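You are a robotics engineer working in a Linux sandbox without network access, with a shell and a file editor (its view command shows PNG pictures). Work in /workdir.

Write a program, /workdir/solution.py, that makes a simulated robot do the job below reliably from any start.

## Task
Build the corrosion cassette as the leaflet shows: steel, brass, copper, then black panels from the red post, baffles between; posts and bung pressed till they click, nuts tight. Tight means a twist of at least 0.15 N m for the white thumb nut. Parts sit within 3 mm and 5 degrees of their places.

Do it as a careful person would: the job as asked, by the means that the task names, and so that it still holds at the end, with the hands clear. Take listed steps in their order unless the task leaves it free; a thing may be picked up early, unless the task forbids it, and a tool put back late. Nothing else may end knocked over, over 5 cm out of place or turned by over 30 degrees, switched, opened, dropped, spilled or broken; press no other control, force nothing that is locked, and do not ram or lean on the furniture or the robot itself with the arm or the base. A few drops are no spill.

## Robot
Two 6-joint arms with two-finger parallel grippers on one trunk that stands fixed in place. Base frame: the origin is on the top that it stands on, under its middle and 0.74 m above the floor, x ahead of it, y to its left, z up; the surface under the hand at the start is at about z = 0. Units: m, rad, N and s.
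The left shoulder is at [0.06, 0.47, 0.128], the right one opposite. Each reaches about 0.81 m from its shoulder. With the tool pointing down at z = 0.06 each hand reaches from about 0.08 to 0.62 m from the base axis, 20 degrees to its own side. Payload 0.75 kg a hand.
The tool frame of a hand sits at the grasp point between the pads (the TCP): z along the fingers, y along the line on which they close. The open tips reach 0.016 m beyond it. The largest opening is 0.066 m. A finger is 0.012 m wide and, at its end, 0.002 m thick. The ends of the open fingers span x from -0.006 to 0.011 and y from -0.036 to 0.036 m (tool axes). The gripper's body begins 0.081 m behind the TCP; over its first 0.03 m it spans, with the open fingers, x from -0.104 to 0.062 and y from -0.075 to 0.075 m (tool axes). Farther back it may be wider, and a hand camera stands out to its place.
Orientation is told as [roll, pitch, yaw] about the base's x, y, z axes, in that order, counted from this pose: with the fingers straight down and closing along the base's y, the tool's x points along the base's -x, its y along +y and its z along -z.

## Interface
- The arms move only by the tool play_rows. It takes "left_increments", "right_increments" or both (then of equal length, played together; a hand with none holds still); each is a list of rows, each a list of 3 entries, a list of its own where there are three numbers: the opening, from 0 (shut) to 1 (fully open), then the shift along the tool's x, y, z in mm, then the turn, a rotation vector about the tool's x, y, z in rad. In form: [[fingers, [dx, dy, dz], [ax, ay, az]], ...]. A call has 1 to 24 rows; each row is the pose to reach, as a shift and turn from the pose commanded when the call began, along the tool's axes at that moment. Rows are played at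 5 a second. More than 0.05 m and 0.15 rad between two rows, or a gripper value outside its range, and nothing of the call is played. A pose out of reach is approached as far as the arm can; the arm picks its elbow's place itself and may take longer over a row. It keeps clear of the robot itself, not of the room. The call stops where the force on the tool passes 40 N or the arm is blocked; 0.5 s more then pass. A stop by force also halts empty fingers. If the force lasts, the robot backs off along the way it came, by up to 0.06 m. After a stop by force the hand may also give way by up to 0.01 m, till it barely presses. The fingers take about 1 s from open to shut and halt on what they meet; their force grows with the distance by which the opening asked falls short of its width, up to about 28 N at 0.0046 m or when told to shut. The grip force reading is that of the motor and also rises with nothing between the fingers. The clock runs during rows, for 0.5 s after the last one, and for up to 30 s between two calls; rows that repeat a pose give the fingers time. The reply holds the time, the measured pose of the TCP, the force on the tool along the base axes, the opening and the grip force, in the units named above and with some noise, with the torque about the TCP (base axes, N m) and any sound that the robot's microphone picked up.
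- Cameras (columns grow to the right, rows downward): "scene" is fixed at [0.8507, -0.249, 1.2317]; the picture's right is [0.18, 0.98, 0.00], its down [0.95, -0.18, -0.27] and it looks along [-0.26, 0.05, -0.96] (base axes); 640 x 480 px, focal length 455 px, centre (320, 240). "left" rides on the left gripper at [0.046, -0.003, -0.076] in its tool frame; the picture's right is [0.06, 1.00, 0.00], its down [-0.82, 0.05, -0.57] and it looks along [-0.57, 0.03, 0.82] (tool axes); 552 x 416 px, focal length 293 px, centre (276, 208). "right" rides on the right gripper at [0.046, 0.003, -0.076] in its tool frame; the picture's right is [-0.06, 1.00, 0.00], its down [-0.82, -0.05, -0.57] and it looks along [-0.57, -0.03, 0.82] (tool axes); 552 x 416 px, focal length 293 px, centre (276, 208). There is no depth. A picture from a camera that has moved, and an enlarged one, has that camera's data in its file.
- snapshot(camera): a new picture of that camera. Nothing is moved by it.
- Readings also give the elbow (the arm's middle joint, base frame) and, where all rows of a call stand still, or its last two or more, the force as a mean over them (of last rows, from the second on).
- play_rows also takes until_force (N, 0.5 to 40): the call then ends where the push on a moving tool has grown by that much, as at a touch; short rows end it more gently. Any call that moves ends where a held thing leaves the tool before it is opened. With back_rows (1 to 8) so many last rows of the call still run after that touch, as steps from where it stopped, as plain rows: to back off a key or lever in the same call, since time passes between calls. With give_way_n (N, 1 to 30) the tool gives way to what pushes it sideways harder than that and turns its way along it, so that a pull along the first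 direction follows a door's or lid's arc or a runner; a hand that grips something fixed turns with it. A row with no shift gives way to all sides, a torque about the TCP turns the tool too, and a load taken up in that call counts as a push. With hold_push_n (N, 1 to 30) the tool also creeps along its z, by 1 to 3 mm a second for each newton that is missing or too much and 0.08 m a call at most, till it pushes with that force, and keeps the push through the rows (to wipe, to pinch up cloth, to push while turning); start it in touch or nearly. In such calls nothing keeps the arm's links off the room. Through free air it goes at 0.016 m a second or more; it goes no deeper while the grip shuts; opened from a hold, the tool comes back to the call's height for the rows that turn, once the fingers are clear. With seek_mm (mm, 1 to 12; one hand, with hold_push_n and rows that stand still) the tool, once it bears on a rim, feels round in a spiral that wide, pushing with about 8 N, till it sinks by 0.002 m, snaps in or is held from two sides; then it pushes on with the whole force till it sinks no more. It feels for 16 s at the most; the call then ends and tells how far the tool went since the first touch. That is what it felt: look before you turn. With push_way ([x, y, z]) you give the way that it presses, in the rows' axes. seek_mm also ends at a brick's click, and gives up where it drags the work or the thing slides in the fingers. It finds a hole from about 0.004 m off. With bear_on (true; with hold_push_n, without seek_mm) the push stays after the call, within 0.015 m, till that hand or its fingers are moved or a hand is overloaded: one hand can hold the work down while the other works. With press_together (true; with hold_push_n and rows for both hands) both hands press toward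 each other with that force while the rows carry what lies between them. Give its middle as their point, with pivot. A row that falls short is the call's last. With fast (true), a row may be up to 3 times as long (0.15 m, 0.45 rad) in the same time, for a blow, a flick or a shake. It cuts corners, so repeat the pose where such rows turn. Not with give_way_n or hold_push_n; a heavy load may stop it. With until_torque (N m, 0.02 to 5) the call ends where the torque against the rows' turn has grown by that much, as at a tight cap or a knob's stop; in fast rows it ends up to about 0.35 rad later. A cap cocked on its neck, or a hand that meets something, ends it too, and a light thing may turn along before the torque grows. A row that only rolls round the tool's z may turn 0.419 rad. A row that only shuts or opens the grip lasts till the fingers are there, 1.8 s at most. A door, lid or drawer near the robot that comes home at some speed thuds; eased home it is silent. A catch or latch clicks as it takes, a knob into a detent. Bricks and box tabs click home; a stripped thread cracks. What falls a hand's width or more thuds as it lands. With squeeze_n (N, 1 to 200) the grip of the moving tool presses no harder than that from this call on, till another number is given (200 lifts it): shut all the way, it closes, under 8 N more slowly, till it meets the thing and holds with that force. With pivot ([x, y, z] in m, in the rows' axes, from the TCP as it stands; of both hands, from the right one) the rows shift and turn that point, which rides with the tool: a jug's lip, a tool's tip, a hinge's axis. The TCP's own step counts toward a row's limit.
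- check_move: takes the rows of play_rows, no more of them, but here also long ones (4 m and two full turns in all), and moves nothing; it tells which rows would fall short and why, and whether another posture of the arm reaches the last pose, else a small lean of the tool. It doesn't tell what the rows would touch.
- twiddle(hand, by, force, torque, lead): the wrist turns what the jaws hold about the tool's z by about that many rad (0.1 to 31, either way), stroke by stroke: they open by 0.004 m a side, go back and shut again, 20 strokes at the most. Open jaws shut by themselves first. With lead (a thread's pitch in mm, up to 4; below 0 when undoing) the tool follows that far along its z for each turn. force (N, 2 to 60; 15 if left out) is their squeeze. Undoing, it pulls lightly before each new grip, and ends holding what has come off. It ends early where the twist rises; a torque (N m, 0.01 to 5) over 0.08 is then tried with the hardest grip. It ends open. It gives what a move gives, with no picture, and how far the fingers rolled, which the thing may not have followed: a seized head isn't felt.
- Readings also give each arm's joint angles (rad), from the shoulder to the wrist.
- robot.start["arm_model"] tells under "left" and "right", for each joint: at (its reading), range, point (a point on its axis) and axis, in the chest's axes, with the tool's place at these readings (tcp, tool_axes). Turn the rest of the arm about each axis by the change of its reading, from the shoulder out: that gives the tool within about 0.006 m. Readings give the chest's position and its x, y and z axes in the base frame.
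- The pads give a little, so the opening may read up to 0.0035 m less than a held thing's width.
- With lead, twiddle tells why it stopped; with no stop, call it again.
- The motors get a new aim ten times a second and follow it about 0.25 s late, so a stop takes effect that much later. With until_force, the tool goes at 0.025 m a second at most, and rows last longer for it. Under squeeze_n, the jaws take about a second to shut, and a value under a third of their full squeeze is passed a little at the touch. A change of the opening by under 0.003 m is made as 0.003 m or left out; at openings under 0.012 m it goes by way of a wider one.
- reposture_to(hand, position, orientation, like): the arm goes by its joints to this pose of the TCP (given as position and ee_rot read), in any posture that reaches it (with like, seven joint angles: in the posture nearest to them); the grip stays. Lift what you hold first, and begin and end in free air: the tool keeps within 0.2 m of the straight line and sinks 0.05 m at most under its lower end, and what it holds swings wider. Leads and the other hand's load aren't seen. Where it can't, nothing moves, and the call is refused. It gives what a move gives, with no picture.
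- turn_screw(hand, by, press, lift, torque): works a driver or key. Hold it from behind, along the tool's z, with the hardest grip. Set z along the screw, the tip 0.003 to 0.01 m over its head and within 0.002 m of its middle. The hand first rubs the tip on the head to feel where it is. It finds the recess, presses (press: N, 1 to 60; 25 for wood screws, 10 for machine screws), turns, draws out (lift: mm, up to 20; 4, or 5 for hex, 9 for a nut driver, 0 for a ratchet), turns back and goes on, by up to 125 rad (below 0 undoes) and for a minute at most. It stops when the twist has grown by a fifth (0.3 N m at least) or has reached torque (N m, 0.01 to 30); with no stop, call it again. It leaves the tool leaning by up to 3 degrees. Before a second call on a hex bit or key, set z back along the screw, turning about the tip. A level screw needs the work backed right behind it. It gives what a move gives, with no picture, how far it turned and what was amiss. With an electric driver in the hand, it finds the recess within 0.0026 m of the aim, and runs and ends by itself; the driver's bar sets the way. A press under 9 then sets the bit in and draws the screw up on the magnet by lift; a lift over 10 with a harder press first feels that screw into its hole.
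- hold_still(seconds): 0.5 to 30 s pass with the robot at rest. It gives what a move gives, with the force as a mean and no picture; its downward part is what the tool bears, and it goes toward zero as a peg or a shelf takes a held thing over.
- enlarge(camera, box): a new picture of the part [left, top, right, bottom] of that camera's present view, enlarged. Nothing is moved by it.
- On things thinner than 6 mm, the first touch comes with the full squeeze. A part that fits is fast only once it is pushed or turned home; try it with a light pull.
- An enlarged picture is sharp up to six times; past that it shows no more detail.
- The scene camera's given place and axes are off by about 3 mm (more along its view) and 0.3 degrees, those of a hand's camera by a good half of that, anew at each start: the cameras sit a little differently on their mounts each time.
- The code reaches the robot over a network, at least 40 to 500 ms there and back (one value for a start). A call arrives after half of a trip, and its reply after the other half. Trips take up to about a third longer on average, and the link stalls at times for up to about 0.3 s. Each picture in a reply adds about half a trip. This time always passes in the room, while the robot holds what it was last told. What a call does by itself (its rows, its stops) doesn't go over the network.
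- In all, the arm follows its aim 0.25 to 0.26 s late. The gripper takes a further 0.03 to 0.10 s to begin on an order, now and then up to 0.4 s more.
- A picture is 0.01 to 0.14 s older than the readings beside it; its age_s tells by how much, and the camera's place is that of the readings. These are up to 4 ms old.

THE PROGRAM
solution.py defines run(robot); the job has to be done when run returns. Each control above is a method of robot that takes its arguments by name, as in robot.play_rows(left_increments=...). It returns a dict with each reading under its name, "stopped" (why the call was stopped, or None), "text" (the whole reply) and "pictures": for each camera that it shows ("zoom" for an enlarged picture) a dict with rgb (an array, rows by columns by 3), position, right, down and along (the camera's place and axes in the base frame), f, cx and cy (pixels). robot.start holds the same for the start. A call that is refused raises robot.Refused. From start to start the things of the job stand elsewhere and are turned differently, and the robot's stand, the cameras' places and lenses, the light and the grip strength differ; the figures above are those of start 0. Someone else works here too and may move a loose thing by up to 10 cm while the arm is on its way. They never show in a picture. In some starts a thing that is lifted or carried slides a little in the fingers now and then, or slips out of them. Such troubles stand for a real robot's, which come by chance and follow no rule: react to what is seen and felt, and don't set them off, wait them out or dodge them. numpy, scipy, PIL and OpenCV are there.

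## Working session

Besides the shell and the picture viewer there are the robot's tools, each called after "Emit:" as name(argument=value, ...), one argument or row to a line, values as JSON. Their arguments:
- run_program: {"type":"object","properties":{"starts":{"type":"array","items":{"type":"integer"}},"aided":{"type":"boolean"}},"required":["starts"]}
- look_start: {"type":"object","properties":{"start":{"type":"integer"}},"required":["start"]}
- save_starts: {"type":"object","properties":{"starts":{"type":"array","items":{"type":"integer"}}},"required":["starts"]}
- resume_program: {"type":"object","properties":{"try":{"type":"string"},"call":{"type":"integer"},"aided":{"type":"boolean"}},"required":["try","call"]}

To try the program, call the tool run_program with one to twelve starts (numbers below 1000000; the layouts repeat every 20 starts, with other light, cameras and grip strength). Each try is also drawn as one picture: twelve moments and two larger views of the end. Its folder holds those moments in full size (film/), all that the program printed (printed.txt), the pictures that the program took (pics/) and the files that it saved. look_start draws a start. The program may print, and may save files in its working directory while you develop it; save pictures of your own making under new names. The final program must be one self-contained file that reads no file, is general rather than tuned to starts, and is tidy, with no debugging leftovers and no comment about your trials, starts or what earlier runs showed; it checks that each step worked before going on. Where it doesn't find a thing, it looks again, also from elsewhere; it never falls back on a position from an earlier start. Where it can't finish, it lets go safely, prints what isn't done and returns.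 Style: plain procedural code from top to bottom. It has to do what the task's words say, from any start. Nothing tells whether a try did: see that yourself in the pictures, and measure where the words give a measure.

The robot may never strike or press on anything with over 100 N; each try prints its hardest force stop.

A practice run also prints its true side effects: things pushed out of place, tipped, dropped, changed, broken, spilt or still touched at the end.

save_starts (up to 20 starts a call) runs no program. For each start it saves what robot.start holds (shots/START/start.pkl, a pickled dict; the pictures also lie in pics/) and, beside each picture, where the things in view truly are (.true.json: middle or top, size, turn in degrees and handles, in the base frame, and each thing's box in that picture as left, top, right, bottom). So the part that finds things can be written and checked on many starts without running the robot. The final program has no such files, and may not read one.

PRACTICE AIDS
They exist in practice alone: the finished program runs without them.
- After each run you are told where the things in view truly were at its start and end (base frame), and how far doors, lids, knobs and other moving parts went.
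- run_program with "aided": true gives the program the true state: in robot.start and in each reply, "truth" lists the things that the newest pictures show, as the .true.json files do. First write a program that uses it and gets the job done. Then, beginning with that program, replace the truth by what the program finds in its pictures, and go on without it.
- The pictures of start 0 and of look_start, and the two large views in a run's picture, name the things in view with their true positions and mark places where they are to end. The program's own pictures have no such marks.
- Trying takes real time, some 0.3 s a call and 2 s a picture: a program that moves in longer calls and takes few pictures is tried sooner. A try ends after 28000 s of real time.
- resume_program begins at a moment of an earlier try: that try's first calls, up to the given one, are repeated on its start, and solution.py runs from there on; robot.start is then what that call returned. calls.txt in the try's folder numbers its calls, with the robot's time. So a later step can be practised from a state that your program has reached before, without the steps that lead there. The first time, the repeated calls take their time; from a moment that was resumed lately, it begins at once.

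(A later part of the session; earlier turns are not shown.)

```bash
cd /workdir/dev; cat p7_look.py; sed -n 1,200p p8_find.py
```

```text
# ---------------------------------------------------------------- measuring with the cameras

def plain_view(camera):
    """The whole field of a camera as it stands, without taking a picture."""
    picture = LINK["first pictures"][camera]
    return dict(rgb=picture["rgb"], T=where(camera + " lens"), f=picture["f"],
                centre=np.array([picture["cx"], picture["cy"]]) - 0.5)


def take_picture(camera, corners=None):
    """A new picture, enlarged to hold the given pixels of the whole field."""
    size = np.array(plain_view(camera)["rgb"].shape[1::-1])
    low, high = (0 * size, size) if corners is None else (corners.min(0).clip(0, size), corners.max(0).clip(0, size))
    half = max(1 / 6, ((high - low) / size).max()) * size / 2
    if half[0] > 0.45 * size[0]:
        picture = call("snapshot", camera=camera)["pictures"][camera]
    else:
        middle = np.clip((low + high) / 2, half, size - half)
        edges = np.rint(np.r_[middle - half, middle + half]).astype(int).tolist()
        picture = call("enlarge", camera=camera, box=edges)["pictures"]["zoom"]
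    creep = np.eye(4) if camera == "scene" else inv(ARM[camera]["read"] @ ARM[camera]["mount"]) @ camera_frame(picture)
    return dict(view_of(picture, where(camera + " lens") @ creep), camera=camera, creep=creep)


def picture_of(camera, points, margin=0.012):
    around = (points[:, None] + margin * np.r_[np.eye(3), -np.eye(3)]).reshape(-1, 3)
    return take_picture(camera, project(plain_view(camera), around))


def screens_for(camera, but):
    """All that may hide something from a camera."""
    out = things(but)
    for hand in HANDS:
        out += finger_things(hand) if hand == camera else arm_things(hand)
    return out


def group_of(name):
    """A thing's own shape with the parts that sit fast on it."""
    names = [other for other, node in NODES.items() if node["parent"] == name and node.get("fast")]
    return [name] + names, [(NODES[name]["form"], np.eye(4))] + [(NODES[n]["form"], NODES[n]["T"]) for n in names]


def refresh(view):
    """Give a view the place of its camera as it is now believed to be."""
    view["T"] = where(view["camera"] + " lens") @ view["creep"]
    return view


def try_fit(name, view, spread=0, parts=None, screens=None):
    """Fit a thing to a picture without believing it yet."""
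    lens = refresh(view)["camera"] + " lens"
    names, parts = ([name], parts) if parts else group_of(name)
    prior = 2 * spread_against(name, lens) + doubt(0.5, 0.2) + spread
    screens = screens_for(view["camera"], names) if screens is None else screens
    T, information, share, count = fit([view], parts, where(name), prior, screens)
    step = step_of(inv(where(name)) @ T)
    return dict(name=name, lens=lens, T=T, step=step, information=information, share=share, count=count,
                pull=(information + np.linalg.inv(prior)) @ step)


def believe(found, floor=doubt(0.12, 0.08)):
    """Take a fit into the belief; no picture is trusted to better than about a tenth of a millimetre."""
    soften = np.linalg.inv(np.eye(6) + found["information"] @ floor)
    learn(sway_against(found["name"], found["lens"]), soften @ found["information"], soften @ found["pull"])


def measure(name, view, least=None, stray=None):
    """Measure a thing in a picture: True if it is there, False if not, None if it is out of sight.

    If it fits badly where it should be, it is looked for as far off as it may have strayed or the arm may have bent."""
    bent = 5 * FLEX * (view["camera"] in HANDS and NODES[name]["parent"] != view["camera"])
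    found = try_fit(name, view)
    least = least or (0.5 if NODES[name]["form"] is NUT else 0.7)
    if found["count"] < 25:
        return None
    for size in (0.1, 1) if stray is not None else ():
        if found["share"] < least + 0.15:
            farther = try_fit(name, view, size * (stray + bent))
            if farther["count"] > 0.5 * found["count"] and farther["share"] > max(least, found["share"]) + 0.06 + 4 / found["count"]:
                loosen(name, size * stray)
                loosen(view["camera"] if bent.any() else name, size * bent)
                found = farther
    if found["share"] >= least:
        believe(found)
    return found["share"] >= least


def corners_of(name):
    return apply(where(name), NODES[name]["form"]["corners"])


def learn_lens(hand):
    """The open fingertips show where the lens sits on its hand."""
    parts = [(form, inv(where(hand)) @ T) for form, T in finger_things(hand, FINGERTIPS)]
    found = try_fit(hand, take_picture(hand), parts=parts, screens=[])
    if found["share"] > 0.75:
        believe(found)


def sight(hand, tool, groups, screens):
    """How much of each group of points a hand's camera would see from a tool frame; the worst seen counts most."""
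    view = dict(plain_view(hand), T=tool @ NODES[hand + " lens"]["T"])
    own = [(form, tool @ inv(where(hand)) @ T) for form, T in finger_things(hand)]
    points = np.concatenate(groups)
    seen = inside(view, project(view, points), 15) & ((points - view["T"][:3, 3]) @ view["T"][:3, 2] > 0.03)
    seen[seen] = ~hidden(points[seen], view["T"][:3, 3], own, 3 * MM)
    seen[seen] = ~hidden(points[seen], view["T"][:3, 3], screens)
    shares = [part.mean() for part in np.split(seen, np.cumsum([len(group) for group in groups])[:-1])]
    return (np.min(shares) + np.mean(shares)) / 2


def aim_camera(hand, groups, distance, liking, but=(), content=0.0):
    """Bring a hand's camera to where it sees the groups of points well, from a direction that it likes.

    It stays where it is if that costs less than it is content with, or about as little as any other place."""
    count, target = 5000, np.mean([group.mean(0) for group in groups], 0)
    ways = unit(RANDOM.normal(size=(count, 3)))
    ways[:, 2] = np.abs(ways[:, 2])
    sideways = unit(np.cross(ways, RANDOM.normal(size=(count, 3))))
    R = np.stack([sideways, np.cross(-ways, sideways), -ways], -1) @ about(X, RANDOM.uniform(-0.4, 0.05, count))
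    cameras = frame(R, target + ways * distance * RANDOM.uniform(0.8, 2, (count, 1)))
    tools = np.r_[where(hand)[None], cameras @ inv(NODES[hand + " lens"]["T"])]
    q = joints_to(hand, tools)
    eyes = (tools @ NODES[hand + " lens"]["T"])[:, :3, 3] - target
    costs = 0.5 * strain(q) + 3 * np.abs(np.log(np.linalg.norm(eyes, axis=1) / distance)) + liking(unit(eyes))
    costs[1:] += 0.7 + 0.3 * np.linalg.norm(q[1:] - q[0], axis=1)
    order = np.r_[0, np.argsort(costs[1:])[:900] + 1]
    order = order[np.isfinite(costs[order])]
    screens, best = things(but) + arm_things(OTHER[hand]), (np.inf, None)
    for batch in np.array_split(order, 45):
        if len(batch) and costs[batch].min() < best[0]:
            for k in batch[room_for(hand, q[batch]) > np.where(batch, 30 * MM, 20 * MM)]:
                cost = costs[k] + 8 * (1 - sight(hand, tools[k], groups, screens)) if costs[k] < best[0] else np.inf
                best = min(best, (cost - 100 * (k == 0 and cost < content), k), key=lambda pair: pair[0])
    if best[1]:
        travel(hand, q[best[1]], False)
    return best[1] is not None


# ---------------------------------------------------------------- finding things by their colours

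TABLE = np.array([0.79, 0.765, 0.69])
COLOURS = dict(  # ranges of hue, saturation and value, once the table has been given its own colour
    red=(-12, 13, 0.4, 1, 0.2, 2), green=(105, 158, 0.2, 1, 0.15, 2), orange=(16, 38, 0.33, 1, 0.5, 2),
    blue=(200, 230, 0.28, 1, 0.2, 2), purple=(238, 310, 0.25, 1, 0.15, 2), teal=(165, 196, 0.24, 1, 0.25, 2),
    brass=(42, 66, 0.42, 1, 0.2, 2), copper=(10, 30, 0.45, 1, 0.1, 1), black=(0, 360, 0, 1, 0, 0.26),
    white=(0, 360, 0, 0.11, 0.6, 2), steel=(0, 360, 0, 0.3, 0.26, 0.72), grey=(0, 360, 0, 0.11, 0.2, 0.68),
    paper=(0, 360, 0, 0.07, 0.55, 2), table=(25, 70, 0.07, 0.25, 0.55, 2), dark=(0, 360, 0, 1, 0, 0.62))
WORK_AREA = np.array([(x, y, 0) for x in np.arange(0.2, 0.75, 0.02) for y in np.arange(-0.66, 0.67, 0.02)])


def survey():
    """The scene camera's view of the work area, put together from enlarged pictures."""
    zoom, tile = 3.2, np.array([200, 150])
    whole = take_picture("scene")
    rgb = cv2.resize(whole["rgb"], None, fx=zoom, fy=zoom, interpolation=cv2.INTER_CUBIC)
    centre = (whole["centre"] + 0.5) * zoom - 0.5
    pixels = project(whole, WORK_AREA)
    pixels = pixels[inside(whole, pixels)]
    first = np.floor(pixels.min(0))
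    for cell in np.unique((pixels - first) // (tile - 4), axis=0):
        part = take_picture("scene", first + cell * (tile - 4) + [0 * tile, tile])
        scale = zoom * whole["f"] / part["f"]
        warp = np.c_[scale * np.eye(2), centre - scale * part["centre"]]
        x0, y0, x1, y1 = np.r_[warp[:, 2], warp[:, 2] + scale * np.array(part["rgb"].shape[1::-1])].clip(0).astype(int)
        gain = rgb[y0:y1, x0:x1].mean((0, 1)) / part["rgb"].mean((0, 1))
        evened = (part["rgb"] * gain).clip(0, 255).astype(np.uint8)
        cv2.warpAffine(evened, warp, rgb.shape[1::-1], rgb, cv2.INTER_LINEAR, cv2.BORDER_TRANSPARENT)
    view = dict(whole, rgb=rgb, f=zoom * whole["f"], centre=centre)
    balance(view)
    return view


def balance(view):
    """Give a view its colours as hue, saturation and value, by the colour of the table in it."""
    points = WORK_AREA[inside(view, project(view, WORK_AREA)) & ((WORK_AREA - view["T"][:3, 3]) @ view["T"][:3, 2] > 0.05)]
    bare = ~hidden(points, view["T"][:3, 3], screens_for(view["camera"], ()), 5 * MM) & (points[:, 0] < 0.7)
    colours = sample(view["rgb"], project(view, points[None, bare if bare.sum() > 10 else slice(None)]))[0]
    colours = colours[colours[:, 0] >= np.median(colours[:, 0]) * 0.85]
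    white = np.median(colours, 0) / TABLE
    smooth = cv2.GaussianBlur(view["rgb"], (0, 0), 0.8)
    view["hsv"] = cv2.cvtColor((smooth / white).astype(np.float32), cv2.COLOR_RGB2HSV)
    view["masks"], view["scale"] = {}, view["f"] * MM / view["T"][2, 3] * -view["T"][2, 2]


def stands_out(view):
    """Where a view differs from its surroundings in tint or brightness."""
    small = cv2.resize(view["rgb"], None, fx=0.25, fy=0.25, interpolation=cv2.INTER_AREA)
    around = cv2.resize(cv2.medianBlur(small, 2 * int(view["f"] * 8 * MM) + 1), view["rgb"].shape[1::-1])
    red, green, blue = cv2.split(cv2.GaussianBlur(tone_of(view["rgb"]) - tone_of(around), (0, 0), 1.2))
    return (np.abs(blue - red) > 0.035) | (np.abs(green) > 0.13)


def mask_of(view, colour, blur=0):
    """Where a view shows a colour, blurred by about so many millimetres."""
    masks = view["masks"]
    if (colour, 0) not in masks:
        h0, h1, s0, s1, v0, v1 = COLOURS[colour]
        h, s, v = cv2.split(view["hsv"])
        mask = ((h - h0) % 360 <= h1 - h0) & (s >= s0) & (s <= s1) & (v >= v0) & (v <= v1)
        masks[colour, 0] = (mask & stands_out(view) if colour in ("white", "steel", "grey") else mask).astype(np.float32)
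    if (colour, blur) not in masks:
        masks[colour, blur] = cv2.GaussianBlur(masks[colour, 0], (0, 0), view["scale"] * blur)
    return masks[colour, blur]


def crop(view, points):
    """The part of a large view round these points."""
    pixels = project(refresh(view), points)
    x0, y0 = np.clip(pixels.min(0) - 80, 0, np.array(view["rgb"].shape[1::-1]) - 20).astype(int)
    x1, y1 = np.maximum(pixels.max(0) + 80, [x0 + 20, y0 + 20]).astype(int)
    rgb = view["rgb"][y0:y1, x0:x1]
    return dict(view, rgb=rgb, tone=tone_of(rgb), blurred={}, centre=view["centre"] - [x0, y0])


def likeness(view, pattern, frames, blur=0.7):
    """How well a pattern of (points, colour, weight) matches the view at each frame; at most one."""
    total = 0
    for points, colour, weight in pattern:
        pixels = project(view, apply(frames, points))
        total = total + weight * (sample(mask_of(view, colour, blur), pixels)[..., 0] * inside(view, pixels, 0)).mean(-1)
    return total / sum(weight for _, _, weight in pattern if weight > 0)


def hunt(view, colour, points, rate, pose, size, rest=None):
    """Search the work area for the frames that rate best, with some of the points on the colour. Best first."""
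    rows, columns = np.nonzero(mask_of(view, colour)[::2, ::2] > 0.5)
    pixels = np.c_[columns, rows] * 2
    pixels = pixels[(np.abs(on_level(view, pixels, 0.01) - WORK_AREA.mean(0)) < [0.34, 0.72, 1]).all(1)]
    if not len(pixels):
        return []
    count = min(8000, 1000 + 3 * len(pixels))
    frames = frame(about(Z, RANDOM.uniform(0, 2 * np.pi, count))) @ pose
    anchors = apply(frames, points[RANDOM.integers(len(points), size=count), None])[:, 0]
    pixels = pixels[RANDOM.integers(len(pixels), size=count)]
    for _ in range(3 if rest else 1):
        frames[:, :2, 3] = (on_level(view, pixels, anchors[:, 2:] + frames[:, 2:3, 3]) - anchors)[:, :2]
        frames = rest(frames) if rest else frames
    for step, keep in ((0, 200), (16, 120), (12, 80), (10, 60), (8, 40), (6, 30), (5, 30), (4, 30), (3, 30), (2, 30), (1, 30)):
        tries = np.repeat(frames[:, None], 20 if step else 1, 1)
        noise = RANDOM.normal(size=tries.shape[:2] + (3,)) * step * MM * RANDOM.choice([0.3, 1], tries.shape[:2] + (3,))
        noise[:, 0] = 0
        tries[..., :3, :3] = about(Z, noise[..., 2] / size) @ tries[..., :3, :3]
        tries[..., :2, 3] += noise[..., :2]
        tries = rest(tries) if rest else tries
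        scores = rate(tries.reshape(-1, 4, 4), 0.7 if 0 < step < 4 else 2 if 0 < step < 8 else min(6, round(size * 150))).reshape(tries.shape[:2])
        frames, scores = tries[np.arange(len(tries)), scores.argmax(1)], scores.max(1)
        order = np.argsort(-scores)
        cells = np.c_[frames[order, :2, 3] // max(0.7 * size, 0.025), np.rint(frames[order, :2, :2].reshape(-1, 4) * 1.2)]
        order = order[np.sort(np.unique(cells, axis=0, return_index=True)[1])][:keep]
        frames, scores = frames[order], scores[order]
    return list(zip(frames, scores))


def patch(xs, ys, zs):
    return np.array([(x, y, z) for x in xs for y in ys for z in zs]) * MM


def set_fixture(name, form, view, pattern, size):
    """Find one of the large things that stand flat on the table; of its likely places the edges decide."""
    hits, fits = hunt(view, pattern[0][1], pattern[0][0], lambda T, blur: likeness(view, pattern, T, blur), np.eye(4), size), []
    middle = form["bounds"][0].mean(0) * [1, 1, 0]
    for T in [T @ frame(turn(Z, spin), middle) @ frame(p=-middle) for T, _ in hits[:3] for spin in (0, 180)]:
        T, _, share, _ = fit([crop(view, apply(T, form["corners"]))], [(form, np.eye(4))], T,
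                             upright_doubt(T, [5, 5, 0.1], [0.02, 0.02, 2]), things([name]))
        fits.append((likeness(view, pattern, T[None])[0] + 0.5 * share, T))
    score, T = max(fits + [(0.55, np.eye(4))], key=lambda pair: pair[0])
    set_node(name, T, upright_doubt(T, [8, 8, 0.15], [0.03, 0.03, 2]), form=form)
    NODES[name]["known"] = score > 0.55 and bool(measure(name, crop(view, corners_of(name)), 0.35))
    return NODES[name]["known"]


def find_fixtures(view):
    """Find the base by its rings, the two boards by their colours and the leaflet by its paper."""
    base = [(ring_points(13.4, 18, -148) * MM, "red", 1), (ring_points(13.4, 18, 148) * MM, "green", 1),
            (ring_points(9.4, 18, -80, -48) * MM, "orange", 1), (patch(range(-120, 121, 30), (-55, 0, 55), [18]), "table", -1)]
    rim = np.r_[patch((-88, 88), range(-120, 190, 20), [6]), patch(range(-80, 81, 20), (188,), [6])]
    beyond = np.r_[patch((-104, 104), range(-120, 190, 20), [0]), patch(range(-80, 81, 20), (-146, 204), [0])]
    rack = [(rim, "teal", 2), (beyond, "teal", -2), (patch((18, 30, 42), [152], (30, 42)), "purple", 0.7),
            (patch(range(-75, -10, 15), (135, 155, 175), [6]), "teal", 1), (patch((-63, -21, 21, 63), (-85, -65), [55]), "teal", -1)]
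    board = [(patch([x], [y], range(28, 85, 6)), colour, 1) for (x, y), colour in zip(CUPS, ("red", "green"))]
    board += [(patch(range(-135, 136, 15), (-6, 6), [26]), "table", -1), (patch(range(-135, 136, 15), (-6, 6), [26]), "blue", -1)]
    border = np.r_[patch([0], (-205, 205), range(10, 290, 20)), patch([0], range(-200, 201, 20), (6, 292))]
    beyond = np.r_[patch([0], (-220, 220), range(10, 200, 20)), patch([0], range(-200, 201, 20), (-14,))]
    leaflet = [(apply(SHEET, border), "paper", 2), (apply(SHEET, beyond), "table", 1),
               (apply(SHEET, patch([0], range(45, 190, 20), (25, 40, 55))), "dark", 1)]
    wanted = (("base", BASE, base, 0.15), ("rack", RACK, rack, 0.15), ("board", BOARD, board, 0.1), ("leaflet", LEAFLET, leaflet, 0.2))
    return all([is_known(name) or set_fixture(name, form, view, pattern, size) for name, form, pattern, size in wanted])


def is_known(name):
    return NODES.get(name, {}).get("known", False)


def add_part(name, kind, colour, parent=None, T=np.eye(4), spread=doubt(1, 1)):
    set_node(name, T, spread, parent, kind=KINDS[kind], form=KINDS[kind]["form"], colour=colour, known=bool(parent))


def let_rest(kind, frames):
    """Lower or raise frames of a part until it rests on what is there."""
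    points = apply(frames, kind["hull"])
    return moved(frames, (relief_at(points)[..., 0] * MM - points[..., 2]).max(-1)[..., None] * Z)


def without_known(view, colour):
    """The view with a colour wiped where the leaflet, an arm or a known thing of that colour stands."""
    mask = mask_of(view, colour).copy()
    names = [name for name, node in NODES.items() if is_known(name) and (node.get("colour") == colour or name == "leaflet")]
    covers = [(NODES[name]["form"], where(name)) for name in names] + arm_things("left") + arm_things("right")
    outlines = [apply(T, body["corners"]) for form, T in covers for body in form["solids"]]
    for ring, x, y in (("red", -148, 0), ("green", 148, 0), ("orange", -80, -48)):
        if ring == colour:
            outlines.append(apply(where("base"), ring_points(17 if y == 0 else 12, 18, x, y) * MM))
    for corners in outlines:
        hull = cv2.convexHull(np.rint(project(view, corners)).astype(np.int32))
        cv2.fillConvexPoly(mask, hull, 0)
        cv2.polylines(mask, [hull], True, 0, 5)
    return dict(view, masks={(colour, 0): mask})


def fills_outline(view, colour, points, frames, blur=0.7):
    """How well a colour fills the outline of a body at each frame, and stops there."""
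    pixels = project(view, apply(frames, points))
    ways = ring_points(1, 0, n=20)[:, :2]
    rim = np.take_along_axis(pixels, (pixels @ ways.T).argmax(1)[..., None], 1)
    rim = np.concatenate([rim, (rim + np.roll(rim, 1, 1)) / 2], 1)
    out = np.r_[ways, unit(ways + np.roll(ways, 1, 0))] * MM * view["f"] / np.linalg.norm(
        frames[:, None, :3, 3:] - view["T"][:3, 3:], axis=2)
    body, within, beyond = (sample(mask_of(view, colour, blur), p)[..., 0].mean(1)
                            for p in (pixels, rim - 1.5 * out, rim + (1.5 + blur) * out))
    return (body + within) / 2 - 1.2 * beyond


def likely_frames(name, view):
    """Where a part may lie, in any of its ways, best first. Its colour tells where to look, its edges decide."""
    kind, colour = NODES[name]["kind"], NODES[name]["colour"]
    wiped, hits, fits = without_known(refresh(view), colour), [], []
```

```bash
cd /workdir/dev; sed -n 200,330p p8_find.py; cat p9a_plan.py
```

```text
    wiped, hits, fits = without_known(refresh(view), colour), [], []
    for pose in kind["rests"]:
        found = hunt(wiped, colour, kind["hull"], lambda T, blur: fills_outline(wiped, colour, kind["hull"], T, blur), pose,
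                     kind["size"], lambda T: let_rest(kind, T))
        spots = np.array([apply(T, kind["middle"]) for T, _ in found])
        hits += [hit for k, hit in enumerate(found) if (np.linalg.norm(spots[:k] - spots[k], axis=1) > 0.03).all()][:4]
    for T, score in hits:
        middle, part = apply(T, kind["middle"]), crop(view, apply(T, kind["hull"]))
        for spin in (0, 180) if score > max(0.2, max(score for _, score in hits) - 0.25) else ():
            guess = frame(turn(Z, spin), middle) @ moved(T, -middle)
            spread = upright_doubt(guess, [2, 2, 1.5], np.degrees(np.array([1.5, 1.5, 3]) * MM / kind["size"]).clip(1, 7))
            guess, _, share, count = fit([part], [(kind["form"], np.eye(4))], guess, spread, things(), most=900)
            fits.append((fills_outline(wiped, colour, kind["hull"], guess[None])[0], count * (share - 0.55), count, guess, spread))
    longest = max([entry[2] for entry in fits] + [1])
    return [entry[3:] for entry in sorted(fits, key=lambda entry: -entry[0] - 1.5 * entry[1] / longest)]


def find_loose(name, view):
    """Search the whole work area for a part, and check the find in an enlarged picture."""
    NODES[name]["known"] = False
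    map_room()
    for guess, spread in likely_frames(name, view)[:2]:
        set_node(name, inv(where("scene lens")) @ guess, spread, "scene lens")
        if measure(name, picture_of("scene", corners_of(name)), 0.6, doubt(8, 3)):
            attach(name, None)
            NODES[name]["known"] = True
            break
    return NODES[name]["known"]


PANEL_LOOKS = dict(steel=(170, 0.2, 0.33), brass=(54, 0.68, 0.47), copper=(20, 0.78, 0.22), black=(174, 0.17, 0.11),
                   white=(75, 0.08, 0.72))
PANEL_ORDER = ("steel", "steel", "white", "brass", "brass", "white", "copper", "copper", "white", "black", "black")


def colour_code(hsv):
    hue, saturation, value = np.moveaxis(np.asarray(hsv, float), -1, 0)
    return np.stack([saturation * np.cos(np.radians(hue)) / 0.14, saturation * np.sin(np.radians(hue)) / 0.14,
                     np.log(value + 0.02) / 0.33], -1)


def note_colour(name, view):
    """Keep the colour that a panel shows in a view, and whether its edges are there."""
    eye, T = refresh(view)["T"][:3, 3], where(name)
    points = apply(T, patch([1.5 * np.sign(apply(inv(T), eye)[0])], range(-20, 21, 5), range(25, 56, 5)))
    points = points[inside(view, project(view, points)) & ~hidden(points, eye, screens_for(view["camera"], [name]), 2 * MM)]
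    if len(points) > 5:
        x, y = np.rint(project(view, points)).astype(int).T
        weight = len(points) * (unit(eye - T[:3, 3]) @ T[:3, 0]) ** 2 + 0.01
        NODES[name]["looks"].append((np.median(colour_code(view["hsv"][y, x]), 0), weight))
    found = try_fit(name, crop(view, corners_of(name)))
    NODES[name]["shares"].append((found["share"], found["count"] + 0.01))


def sort_panels(view):
    """Give the kit's eleven colours to the slots of the rack that match them best; one slot is empty."""
    names = [f"panel {k}" for k in range(len(RACK_SLOTS))]
    costs = np.zeros((len(names), len(names)))
    for row, name in zip(costs, names):
        note_colour(name, view)
        code, there = (np.average([value for value, _ in notes], 0, [weight for _, weight in notes])
                       for notes in (NODES[name]["looks"], NODES[name]["shares"]))
        row[:-1] = [np.linalg.norm(code - colour_code(PANEL_LOOKS[colour])) ** 1.5 for colour in PANEL_ORDER]
        row[-1] = 40 * there
    for name, column in zip(names, linear_sum_assignment(costs)[1]):
        NODES[name].update(colour=(*PANEL_ORDER, None)[column], known=column < len(PANEL_ORDER))


def find_parts(view):
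    """Note the parts that stand in their holders, and search for those that lie loose."""
    leaning = doubt([0.4, 1.5, 0.1], [0.5, 1.5, 0.7])
    for k, (x, y) in enumerate(RACK_SLOTS):
        add_part(f"panel {k}", "panel", None, "rack", shift(x, y, 6), leaning)
        NODES[f"panel {k}"].update(looks=[(np.zeros(3), 1e-6)], shares=[])
    sort_panels(view)
    add_part("tag", "tag", "purple", "rack", shift(30, 152, 6), doubt([0.7, 0.4, 0.1], [1.5, 0.5, 0.7]))
    add_part("keeper", "keeper", "grey", "board", shift(0, 0, 14), doubt([1.5, 1.5, 0.2], [0.3, 0.1, 0.5]))
    for colour, (x, y) in zip(("red", "green"), CUPS):
        add_part(colour + " post", "post", colour, "board", shift(x, y, 20), doubt([0.5, 0.5, 0.2], [1, 1, 3]))
    for name in ("keeper", "red post", "green post", "tag"):
        NODES[name]["known"] = measure(name, crop(view, corners_of(name)), 0.45) is not False
    for name, colour in (("rail 1", "blue"), ("rail 2", "blue"), ("nut 1", "white"), ("nut 2", "white"), ("bung", "orange")):
        add_part(name, name.split()[0], colour)
        find_loose(name, view)


def get_bearings(hand):
    """A few looks from different sides tell how an arm truly stands against its readings."""
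    own, sure = ("board" if hand == "left" else "rack"), False
    learn_lens(hand)
    for name, azimuth in (("base", 130), (own, 70), (own, 250), ("base", 60), (own, 0), ("base", 180)):
        way = turn(Z, SIDE[hand] * azimuth) @ unit([1, 0, 1.1])
        plate = apply(where(name), NODES[name]["form"]["solids"][0]["corners"]) + 0.01 * Z
        plate = (plate + plate.mean(0)) / 2
        if not aim_camera(hand, [plate], 0.28, lambda ways: 6 * (1 - ways @ way), list(NODES)):
            continue
        view = take_picture(hand)
        if not sure:
            parts = [(form, inv(where("base")) @ T) for form, T in things(["leaflet"])]
            found = try_fit("base", view, parts=parts, screens=finger_things(hand))
            if found["share"] < 0.55 or found["count"] < 100:
                continue
            believe(found, doubt(1.5, 0.5))
        sure = any([measure(other, view) for other in ("base", own, "keeper", "rail 1", "rail 2") if is_known(other)])
        if sure and name == "rack":
            balance(view)
            sort_panels(view)
    return sure


def take_stock():
    """Move both arms out of the view, find everything, and let each arm get its bearings."""
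    for hand in HANDS:
        lifted = joints(hand) + [0, -0.25, 0.1, 0, 0, 0]
        play(hand, in_rows(hand, np.array([joints(hand), lifted, resting_posture(hand)])))
    for _ in range(3):
        view = survey()
        if find_fixtures(view):
            break
    else:
        raise Trouble("the base, the boards or the leaflet cannot be seen")
    find_parts(view)
    map_room()
    for hand in HANDS:
        if not (get_bearings(hand) or get_bearings(hand)):
            raise Trouble(f"the {hand} camera does not show the work")
        rest(hand)


# ---------------------------------------------------------------- planning: which hand, which grip, and what lies between

STANDOFF = shift(0, 0, -45)
GAPE, SLACK = 13 * MM, 6 * MM
HANDOVER, STAGING = 3.0, 4.0


def crowding(room):
    return np.where(room < -1.5 * MM, np.inf, np.interp(room / MM, [-1.5, 0, 2, 4, 7, 12], [10, 5, 2.5, 1.2, 0.4, 0]))


def tool_costs(hand, tools, openings, wake=True):
    """What it costs to work at tool frames, with the fingers open so wide, coming from behind and leaving upward.

    At a price, the gripper's body makes do with less room than it needs."""
    q = joints_to(hand, tools)
    costs, openings = strain(q), np.broadcast_to(openings, q.shape[:-1])
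    good = np.isfinite(costs)
    for near in (moved(tools[good], 0.04 * Z), tools[good] @ STANDOFF):
        costs[good] += 0.3 * strain(joints_to(hand, near))
    flat = costs.reshape(-1)
    for opening in np.unique(openings):
        points, needs = hand_points(opening, wake)
        chosen = np.flatnonzero(np.isfinite(costs) & (openings == opening))
        for some in np.array_split(chosen, len(chosen) // 500 + 1):
            room = room_at(apply(tools.reshape(-1, 4, 4)[some], points)) - needs
            room = np.maximum(room, room / (1 + 0.26 * needs / MM)).min(-1, initial=1)
            flat[some] += crowding(room) + crowding(0.7 * link_room(link_points(hand, q.reshape(-1, 6)[some])))
    return costs


def spot_costs(hand, kind, spots, grips, openings, wake=True):
    """The same for a part at each spot, turned in each of its like ways and held in each grip."""
    return tool_costs(hand, spots[:, None, None] @ kind["turns"][:, None] @ grips, openings, wake)


def pair_costs(kind, grips, widths):
    """What it costs the other hand to take over from each of the grips, by each like turn and grip of its own."""
    pairs = inv(grips)[:, None, None] @ kind["turns"][:, None] @ kind["grips"]
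    apart = np.degrees(np.arccos(pairs[..., 2, 2].clip(-1, 1)))
    costs = np.where((apart > 44) & (apart < 151), np.abs(apart - 90) / 60 + 8 * (kind["size"] < 0.02), np.inf)
    for width in np.unique(kind["widths"]):
        points, needs = (column[::2] for column in hand_points(width + GAPE))
        for k, own in enumerate(widths):
            chosen = np.isfinite(costs[k]) & (kind["widths"] == width)
            taker = apply(pairs[k][chosen], points)
            folded = np.abs(taker[..., 1:2]) * Y + taker * [1, 0, 1]
            gaps = [gap_to(GRIPPER, taker) - 6 * MM] + [gap_to(FINGERS[1], folded - o / 2 * Y) for o in (own, own + GAPE)]
            costs[k][chosen] += crowding((np.min(gaps, 0) - needs).min(-1, initial=1) - 2 * MM)
    return costs + HANDOVER


def free_spots(kind):
    """Flat, empty places that both arms come near, with the part set down on them in each steady way."""
    points = np.array([(x, y, 0) for x in np.arange(0.24, 0.66, 0.01) for y in np.arange(-0.4, 0.4, 0.01)])
    relief = relief_at(points)
    around = relief_at(points[:, None] + ring_points(0.026, 0))[..., 0]
    points[:, 2] = relief[:, 0] * MM
    flat = (relief[:, REACHES == 28][:, 0] <= relief[:, 0] + 1) & (around.min(1) >= relief[:, 0] - 1) & (relief[:, 0] < 22)
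    far = np.max([np.linalg.norm(points - ARM[hand]["shoulder"], axis=1) for hand in HANDS], 0)
    chosen = []
    for k in np.argsort(far + 0.0004 * (relief[:, -3:] - relief[:, :1]).mean(1)):
        if flat[k] and len(chosen) < 10 and all(np.linalg.norm(points[k] - other) > 0.055 for other in chosen):
            chosen.append(points[k])
    poses = [frame(turn(Z, yaw)) @ pose for pose in kind["rests"][:kind["steady"]]
             for yaw in (range(0, 360, 20) if abs(pose[2, 2]) < 0.5 else [0])]
    poses = [moved(T, -apply(T, kind["middle"]) * [1, 1, 0] - apply(T, kind["hull"])[:, 2].min() * Z) for T in poses]
    return np.array([moved(T, point) for point in chosen for T in poses]).reshape(-1, 4, 4)


def prospects(name, goal, handing, staging):
    """For each hand and grip, the least that is left to pay until the part is in its place."""
    kind = NODES[name]["kind"]
    goal = moved(where("base") @ goal, kind["drop"] * Z)
    left = {hand: spot_costs(hand, kind, goal[None], kind["grips"], kind["widths"] + SLACK, False).min((0, 1)) + kind["costs"]
            for hand in HANDS}
    spots = free_spots(kind) if staging and kind["steady"] else np.zeros((0, 4, 4))
    at_spots = {hand: spot_costs(hand, kind, spots, kind["grips"], kind["widths"] + GAPE).min(1) for hand in HANDS}
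    if handing and "pairs" not in kind:
        kind["pairs"] = pair_costs(kind, kind["grips"], kind["widths"]).min(1)
    for _ in range(3):
        from_spots = np.min([(at_spots[hand] + left[hand]).min(1) for hand in HANDS], 0) + STAGING
        for hand in HANDS:
            onward = (at_spots[hand] + from_spots[:, None]).min(0, initial=np.inf)
            if handing:
                onward = np.minimum(onward, (kind["pairs"] + left[OTHER[hand]]).min(1))
            left[hand] = np.minimum(left[hand], onward + kind["costs"])
    return dict(left=left, goal=goal, spots=spots, from_spots=from_spots)


def least(costs):
    """The least of the costs and where it stands."""
    if not costs.size:
        return np.inf, None
    return costs.min(), np.unravel_index(costs.argmin(), costs.shape)


def best_take(name, plan, askew):
    """The cost, hand, grip, width and skew with which to take up a part. Met askew, a bar tips square to the pads."""
    kind, options = NODES[name]["kind"], []
    for degrees in (0, -12, 12, -22, 22) if askew and kind["size"] > 0.1 else [0]:
        skew = shift(0, 0, 10) @ frame(turn(X, degrees)) @ shift(0, 0, -10 - abs(degrees) / 7)
        for hand in HANDS:
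            costs = spot_costs(hand, kind, where(name)[None], kind["grips"] @ skew, kind["widths"] + GAPE)[0] + plan["left"][hand]
            cost, (t, g) = least(costs + RANDOM.uniform(0, 0.01 + NODES[name].get("misses", 0), costs.shape))
            options.append((cost + abs(degrees) / 5, hand, kind["turns"][t] @ kind["grips"][g], kind["widths"][g], skew))
    return min(options, key=lambda option: option[0])


def best_next(name, plan, handing):
    """The cost of going on with a held part, what to do with it next, and where or with which grip."""
    node = NODES[name]
    kind, hand, grip, width = node["kind"], node["parent"], inv(node["T"])[None], node["width"]
    cost, (_, t, _) = least(spot_costs(hand, kind, plan["goal"][None], grip, width + SLACK, False))
    options = [(cost, "insert", kind["turns"][t])]
    cost, at = least(spot_costs(hand, kind, plan["spots"], grip, width + GAPE)[..., 0] + plan["from_spots"][:, None])
    if at:
        options.append((cost, "set down", plan["spots"][at[0]] @ kind["turns"][at[1]]))
    if handing:
        costs = pair_costs(kind, grip, [width])[0] + plan["left"][OTHER[hand]]
        order = [np.unravel_index(k, costs.shape) for k in np.argsort(costs, None)[:6] if np.isfinite(costs.flat[k])]
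        options.append((costs.min(), "hand over", [(kind["turns"][t] @ kind["grips"][g], kind["widths"][g]) for t, g in order]))
    return min(options, key=lambda option: option[0])


def meeting(name, grip):
    """Joint angles for the hand that holds a part, at which the other hand can take it in this grip."""
    giver, count = NODES[name]["parent"], 6000
    taker, pair = OTHER[giver], NODES[name]["T"] @ grip
    places = RANDOM.uniform([0.3, -0.25, 0.1], [0.58, 0.25, 0.3], (count, 3))
    tools = frame(Rotation.from_quat(RANDOM.normal(size=(count, 4))).as_matrix(), places)
    q = {giver: joints_to(giver, tools), taker: joints_to(taker, tools @ pair)}
    costs = strain(q[giver]) + strain(q[taker]) + 0.3 * strain(joints_to(taker, tools @ pair @ STANDOFF))
    costs += 0.3 * strain(joints_to(giver, tools @ STANDOFF)) + 12 * places[:, 2] + 0.01 * relief_at(places)[:, -4]
    costs += 0.3 * (np.abs(q[giver][:, 3]) + np.abs(q[taker][:, 3]))
    for k in np.argsort(costs)[:150]:
        links = {hand: link_points(hand, q[hand][k]) for hand in HANDS}
        bodies = {giver: apply(tools[k], load_points(giver)[0]), taker: apply(tools[k] @ pair, hand_points(0.03)[0])}
        apart = min(cKDTree(links[hand]).query(np.r_[links[OTHER[hand]], bodies[OTHER[hand]]])[0].min() for hand in HANDS)
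        room = min(min(room_at(bodies[hand]).min(), link_room(links[hand])) for hand in HANDS)
        if np.isfinite(costs[k]) and apart > 0.1 and room > 0.027:
            return q[giver][k]
    return None
```

```bash
cd /workdir/dev; cat p9b_handle.py
```

```text
# ---------------------------------------------------------------- handling parts

FIXTURES = ("base", "board", "rack")
PADS = np.array([3, 0, 12]) * MM


def in_tool_axes(name, millimetres, degrees):
    """A doubt about a held part that is given at the pads, along the tool's axes."""
    carry = adjoint(inv(NODES[name]["T"]) @ frame(p=PADS))
    return carry @ doubt(np.array(millimetres), np.array(degrees)) @ carry.T


def may_have_slid(name):
    """How far off a thing is looked for. A held one slides only along the pads, a large one only along the table."""
    node = NODES[name]
    if node["parent"] in HANDS:
        return in_tool_axes(name, [8, 1, 8], [4, 15, 2])
    if name in FIXTURES:
        return upright_doubt(where(name), [8, 8, 0], [0, 0, 3])
    return doubt(0, 0) if node.get("done") else doubt(4, 7) if "place" in node else doubt(10, 12)


def after_contact(name):
    """A touch may have shifted a thing a little on the table, or in the fingers."""
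    held = NODES[name]["parent"] in HANDS
    loosen(name, in_tool_axes(name, [1, 0.3, 1], [2, 2, 1]) if held else upright_doubt(where(name), [0.6, 0.6, 0], [0, 0, 0.25]))


def hold(hand, name, grip, width):
    """Note a part as held. The pads centre it and square it; along them it stays as it was met."""
    met = step_of(inv(where(hand)) @ where(name) @ grip) * [1, 0, 1, 0, 1, 0]
    for arm in ARM.values():
        arm["holds"] = None if arm["holds"] == name else arm["holds"]
    set_node(name, frame_of(met) @ inv(grip), np.zeros((6, 6)), hand, width=width, known=True)
    loosen(name, in_tool_axes(name, [1.2, 0.5, 1.2], [2.5, 2.5, 1.5]))
    ARM[hand]["holds"] = name


def let_go(hand, parent, gap):
    name, ARM[hand]["holds"] = ARM[hand]["holds"], None
    set_fingers(hand, NODES[name]["width"] + gap)
    attach(name, parent)
    loosen(name, doubt(1.5, 2.5))


def back_off(hand):
    """Draw a hand back along its fingers, or more steeply if something stands behind it."""
    back = -0.045 * where(hand)[:3, 2]
    ways = [line_to(hand, moved(where(hand), back + share * (0.045 * Z - back))) for share in (0, 0.4, 0.8)]
    play(hand, max(ways, key=lambda way: min(room_at(apply(tool_at(hand, way), GRIPPER_SKIN)).min(), 10 * MM)), free=False)


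def look(camera, names, points):
    """Take a picture of some points and measure some things in it; tells of each whether it is there."""
    view = picture_of(camera, points)
    return [measure(name, view, stray=may_have_slid(name)) for name in names]


def rule_out_lookalikes(name, view):
    """From afar a loose part may be mistaken for itself turned over or, if it is a rail, moved along by some teeth."""
    kind, T = NODES[name]["kind"], where(name)
    others = [frame(turn(axis, 180), kind["middle"]) @ frame(p=-kind["middle"]) for axis in (X, Y, Z)]
    others = [] if kind is KINDS["panel"] or kind is KINDS["tag"] else others[:1] if len(kind["turns"]) > 1 else others
    others += [shift(x, 0, 0) for x in SLOTS if x and kind is KINDS["rail"]]
    screens, spread, fits = screens_for(view["camera"], [name]), doubt(2.5, np.clip(0.2 / kind["size"], 1.5, 8)), []
    for other in [np.eye(4)] + others:
        found, _, share, count = fit([refresh(view)], [(kind["form"], np.eye(4))], T @ other, spread, screens, most=1500)
        fits.append((count * (share - 0.6) * (1 if fits else 1.08) - 10 * bool(fits), found))
    best = max(range(len(fits)), key=lambda k: fits[k][0])
    if best and fits[best][0] > 0:
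        set_node(name, fits[best][1], spread)
        measure(name, view)


def close_in(hand, name, grip, width):
    """Come up to a part, look at it, put the fingers round it and shut them. False if it lies otherwise than planned."""
    node, planned = NODES[name], where(name) @ grip
    ARM[hand]["opening"] = min(FULL_OPENING, width + 36 * MM)
    travel(hand, joints_to(hand, planned @ STANDOFF), node["parent"] not in HANDS)
    view = picture_of(hand, np.r_[corners_of(name), apply(planned, patch((-30, 30), (-30, 30), [15]))])
    for fixture in FIXTURES:
        measure(fixture, view, stray=may_have_slid(fixture))
    seen = measure(name, view, stray=may_have_slid(name) + doubt(2, 1))
    if node["parent"] is None:
        rule_out_lookalikes(name, view)
        seen = seen or measure(name, view)
    if not seen:
        raise Trouble(f"the {name} is not where it was")
    off = step_of(inv(planned) @ where(name) @ grip)
    if np.linalg.norm(off[:3]) > 9 * MM or np.linalg.norm(off[3:]) > 0.2:
        return False
    ARM[hand]["opening"] = min(FULL_OPENING, width + GAPE)
    if all(settle(hand, where(name) @ grip @ shift(0, 0, -back), within * MM, 4) < 5.5 * MM for back, within in ((28, 2), (0, 1))):
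        set_fingers(hand, 0)
        if grips_well(hand, width):
            return True
        set_fingers(hand, width + GAPE)
    back_off(hand)
    raise Trouble(f"the {hand} hand has missed the {name}")


def check_hold(name):
    """See how a part sits in its hand."""
    loosen(name, in_tool_axes(name, [1, 0.2, 1], [1, 2, 0.5]))
    return look(NODES[name]["parent"], [name], corners_of(name))[0]


def take(hand, name, grip, width, skew):
    """Take up a part and lift it clear."""
    support = NODES[name]["parent"]
    if close_in(hand, name, grip @ skew, width):
        hold(hand, name, grip, width)
        play(hand, line_to(hand, moved(where(hand), 0.035 * Z), 6 * MM), free=False)
        if support:
            after_contact(support)
        check_hold(name)


def hand_over(name, grips):
    """Pass a part to the other hand, in the first of the grips for which the arms can meet."""
    giver = NODES[name]["parent"]
    taker = OTHER[giver]
    for grip, width in grips:
        posture = meeting(name, grip)
        if posture is not None:
            break
    else:
        raise Trouble("the hands cannot meet")
    travel(giver, posture)
    before = NODES[name]["T"]
    check_hold(name)
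    if not has_slid(name, before) and close_in(taker, name, grip, width):
        gap = NODES[name]["width"] + GAPE
        ARM[giver]["holds"] = None
        set_fingers(giver, gap)
        hold(taker, name, grip, width)
        back_off(giver)
        check_hold(name)


def has_slid(name, before):
    """Whether a held part sits so differently in its hand that the plan for it no longer stands."""
    pads = apply(inv(before), PADS) - apply(inv(NODES[name]["T"]), PADS)
    return np.linalg.norm(pads) > 4 * MM or angle(before[:3, 2], NODES[name]["T"][:3, 2]) > 7


def tool_for(name, T):
    """The tool frame that brings a held part to T."""
    return T @ inv(NODES[name]["T"])


def set_down(name, spot):
    """Put a part down for a while."""
    hand, before = NODES[name]["parent"], NODES[name]["T"]
    travel(hand, joints_to(hand, tool_for(name, moved(spot, 0.03 * Z))))
    check_hold(name)
    if has_slid(name, before):
        return
    settle(hand, tool_for(name, moved(spot, 6 * MM * Z)), 2 * MM)
    play(hand, line_to(hand, tool_for(name, moved(spot, -1.5 * MM * Z)), 3 * MM), free=False)
    let_go(hand, None, GAPE)
    back_off(hand)
    if not look(hand, FIXTURES + (name,), np.r_[corners_of(name), apply(spot, patch((-30, 30), (-30, 30), (-30, 30)))])[-1]:
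        raise Trouble(f"the {name} has not stayed where it was put")


# ---------------------------------------------------------------- putting parts in their places

def seat_points(name, goal):
    """Points on the lower end of a held part, and points round the mouth of its place."""
    kind = NODES[name]["kind"]
    low = kind["skin"][kind["skin"][:, 2] < kind["skin"][:, 2].min() + 22 * MM]
    low = low[RANDOM.permutation(len(low))[:40]]
    mouth = apply(where("base") @ goal, low * [1, 1, 0] + (low[:, 2].min() + kind["depth"] + 2 * MM) * Z)
    return apply(where(name), low), mouth


def watch(name, goal, hands):
    """See from the hands how a part stands against its place, and from above too if they leave a doubt."""
    points = np.r_[corners_of(name), seat_points(name, goal)[1], apply(where("base") @ goal, patch((-35, 35), (-35, 35), [0]))]
    names = ["base"] + ["keeper"] * (NODES[name]["kind"] is KINDS["nut"]) + [name]
    seen = [look(hand, names, points) for hand in hands]
    if np.trace(spread_against(name, "base")[:3, :3]) > (0.8 * MM) ** 2 or not all(np.any(np.equal(seen, True), 0)):
        seen.append(look("scene", names, points))
    if not any(any(verdicts[:-1]) for verdicts in seen):
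        raise Trouble("the base is not where it should be")
    if not any(verdicts[-1] for verdicts in seen):
        raise Trouble(f"the {name} is not where it should be")


def offset_of(name, goal):
    """How far a part's middle is from its place, along the axes of that place, and by how many degrees it is off."""
    kind, T = NODES[name]["kind"], inv(where("base") @ goal) @ where(name)
    turned = angle(T[:3, 2], Z) if len(kind["turns"]) > 4 else np.degrees(np.linalg.norm(rotvec(T[:3, :3])))
    return apply(T, kind["middle"]) - kind["middle"], turned


def bear_down(hand, name, forces):
    """Push a part straight down, harder and harder, till it clicks. If it leans, its top is drawn upright."""
    aim, start, clicks = where(hand), where(hand)[:3, 3], LINK["clicks"]
    lean, held = lean_for(hand, where(name)[:3, 3], -Z), ARM[hand]["holds"]
    for force in forces:
        if NODES[name]["kind"]["clicks"] and (held or force == forces[0]):
            lever = (apply(where(hand), PADS) - where(name)[:3, 3])[2] + 3 * MM
            aim = moved(aim, np.clip(-lever * where(name)[:3, 2] * [1, 1, 0], -2 * MM, 2 * MM))
        aim[2, 3] = where(hand)[2, 3]
        stopped = play(hand, joints_to(hand, aim) + np.outer([0.85, 1, 1, 1, 1], force * lean), free=False)
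        if stopped or LINK["clicks"] > clicks or np.linalg.norm(where(hand)[:3, 3] - start) > 12 * MM:
            break
        if held:
            after_contact(name)
            look(OTHER[hand], ["base", name], np.r_[corners_of(name), apply(where(name), patch((-35, 35), (-35, 35), [0]))])
    play(hand, joints(hand) + np.outer([0.5, 0, 0], force * lean), free=False)
    after_contact("base")


def lower(name, goal, aside):
    """Bring a held part down into its place, and press it if it is a push fit. If it stands on the rim, draw it up again."""
    node = NODES[name]
    hand, kind, clicks = node["parent"], node["kind"], LINK["clicks"]

    def above(height):
        return tool_for(name, moved(where("base") @ goal, aside + height * Z))

    def offset():
        after_contact(name)
        after_contact("base")
        watch(name, goal, (OTHER[hand], hand))
        return offset_of(name, goal)[0]

    settle(hand, above(kind["depth"] + 3 * MM), 0.8 * MM)
    for height in (max(kind["depth"] - 6 * MM, 0), kind["drop"] - 1.5 * MM):
        play(hand, line_to(hand, above(height), 2.5 * MM), free=False)
        if offset_of(name, goal)[0][2] > max(height + 2.5 * MM, kind["depth"] - 4 * MM):
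            break
    off = offset()
    if kind["clicks"] and LINK["clicks"] == clicks and (np.linalg.norm(off[:2]) < 2 * MM or off[2] < kind["depth"] - 2 * MM):
        bear_down(hand, name, range(8, 33, 4))
        off = offset()
    node["clicked"] = LINK["clicks"] > clicks
    if node["clicked"] or off[2] < max(kind["drop"] + 2 * MM, kind["depth"] - (2.5 if kind["clicks"] else 4) * MM):
        return True
    play(hand, line_to(hand, moved(where(hand), 8 * MM * Z), 4 * MM), free=False)
    return False


def insert(name, goal):
    """Put a held part in its place and let go of it."""
    node = NODES[name]
    hand, kind, before = node["parent"], node["kind"], node["T"]
    other = OTHER[hand]
    travel(hand, joints_to(hand, tool_for(name, moved(where("base") @ goal, (kind["depth"] + 20 * MM) * Z))))
    loosen(name, in_tool_axes(name, [1, 0.2, 1], [1, 2, 0.5]))
    ARM[other]["opening"] = FULL_OPENING
    own = unit((where(hand + " lens")[:3, 3] - where(name)[:3, 3]) * [1, 1, 0])
    aim_camera(other, [*seat_points(name, goal), apply(where(name), kind["hull"][-40:])], max(0.15, 1.8 * kind["size"]),
               lambda ways: 4 * np.abs(ways[:, 2] - 0.62) + 1.5 * (ways @ own) ** 2, [name], 4.0)
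    watch(name, goal, (other, hand))
    for attempt in range(6):
        if has_slid(name, before):
            return
        settle(hand, tool_for(name, moved(where("base") @ goal, (kind["depth"] + 5 * MM) * Z)), 1.5 * MM)
        watch(name, goal, (other, hand))
        if not has_slid(name, before) and lower(name, goal, turn(Z, 90 * attempt) @ X * MM * (attempt > 1)):
            break
    else:
        raise Trouble(f"the {name} does not go into its place")
    fall = offset_of(name, goal)[0][2] * (node["clicked"] or not kind["clicks"])
    let_go(hand, "base", SLACK)
    node.update(T=moved(node["T"], -fall * Z), place=goal)
    loosen(name, doubt(fall / MM * Z, 0))
    back_off(hand)
    watch(name, goal, (other, hand))


def push_home(name, forces):
    """Push on the crown of a part that stands in its place, with the lowest corners of the fingertips.

    A push fit that leans is pushed on its high side."""
    kind = NODES[name]["kind"]
    neck = 8 * MM * (kind is KINDS["post"])
    pokes = [grip @ shift(4.5 * np.sign(grip[2, 0] - 0.1), 0, 0) for grip, _, _ in grips_at([(0, 0, 0)], [Y], 0, TILTS, beyond=0)]
    pokes = kind["crown"] @ KINDS["nut"]["turns"][:, None] @ np.array(pokes)
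    map_room([name])
    leaning = 3 * (1 + pokes[..., 2, 2]) + np.abs(pokes[..., 0, 1]) * (kind is KINDS["tag"])
    costs = np.array([tool_costs(hand, where(name) @ pokes, 2.5 * neck) + leaning for hand in HANDS])
    cost, (k, *at) = least(costs + RANDOM.uniform(0, 0.3, costs.shape))
    if not np.isfinite(cost):
        raise Trouble(f"the {name} cannot be reached to push it home")
    hand, poke = HANDS[k], pokes[tuple(at)]
    map_room()
    ARM[hand]["opening"] = FULL_OPENING / 2
    travel(hand, joints_to(hand, where(name) @ poke @ STANDOFF))
    watch(name, NODES[name]["place"], [hand])
    slant = where(name)[:3, 2] * [1, 1, 0] * (kind is KINDS["bung"])
    touch = moved(where(name) @ poke, -unit(slant) * min(4 * MM, 0.08 * np.linalg.norm(slant)))
    ARM[hand]["opening"] = 2.5 * neck
    settle(hand, moved(touch, 6 * MM * Z))
    set_fingers(hand, 0)
    clicks, high = LINK["clicks"], 0 if kind["clicks"] else offset_of(name, NODES[name]["place"])[0][2]
    play(hand, line_to(hand, moved(touch, -max(high, 1.5 * MM) * Z), 2.5 * MM), free=False)
    bear_down(hand, name, forces)
    NODES[name]["clicked"] |= LINK["clicks"] > clicks
    loosen(name, doubt(np.array([1, 1, 4]), 4))
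    set_fingers(hand, 2.5 * neck)
    back_off(hand)
    set_fingers(hand, FULL_OPENING / 2)
    watch(name, NODES[name]["place"], [hand])


def is_seated(name):
    """Whether a part that was put in its place sits there as it should; if it only stands high or leans, it is pushed home."""
    node, kind = NODES[name], NODES[name]["kind"]
    for last in (False, False, False, True):
        off, turned = offset_of(name, node["place"])
        low = off[2] < (3 if kind is KINDS["nut"] else 1.8) * MM
        if kind["clicks"] and node["clicked"]:
            if last or low and turned < 3.5:
                return True
        elif np.linalg.norm(off[:2]) > 4 * MM or turned > 8 + 8 * kind["clicks"] or off[2] > kind["depth"] - 2.5 * MM:
            return False
        elif low and (last or not kind["clicks"]):
            return True
        if not last:
            push_home(name, (4, 8) if not kind["clicks"] else range(12, 25 if node["clicked"] else 37, 4))
    return False


def bring(names, goal):
    """Bring one of these parts to a place on the base, and tell which."""
    for _ in range(14):
        names = [name for name in names if NODES[name]["parent"] in HANDS or "place" in NODES[name]] or names
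        if "place" in NODES[names[0]]:
            if is_seated(names[0]):
                return names[0]
            del NODES[names[0]]["place"]
        held = NODES[names[0]]["parent"] in HANDS
        for handing, staging, enough in ((False, False, 4.5), (True, False, 11), (True, True, np.inf)):
            map_room(names if len(names) == 1 else ())
            plan, options = prospects(names[0], goal, handing, staging), []
            for name in names:
                map_room([name])
                options.append((best_next(name, plan, handing) if held else best_take(name, plan, staging)) + (name,))
            cost, what, *how, name = min(options, key=lambda option: option[0])
            if cost < enough:
                break
        else:
            raise Trouble(f"there is no way to handle the {names[0]}")
        map_room()
        if not held:
            take(what, name, *how)
        elif what == "hand over":
            hand_over(name, *how)
        elif what == "set down":
            set_down(name, *how)
        else:
            insert(name, goal @ how[0])
    raise Trouble(f"the {names[0]} does not get to its place")
```

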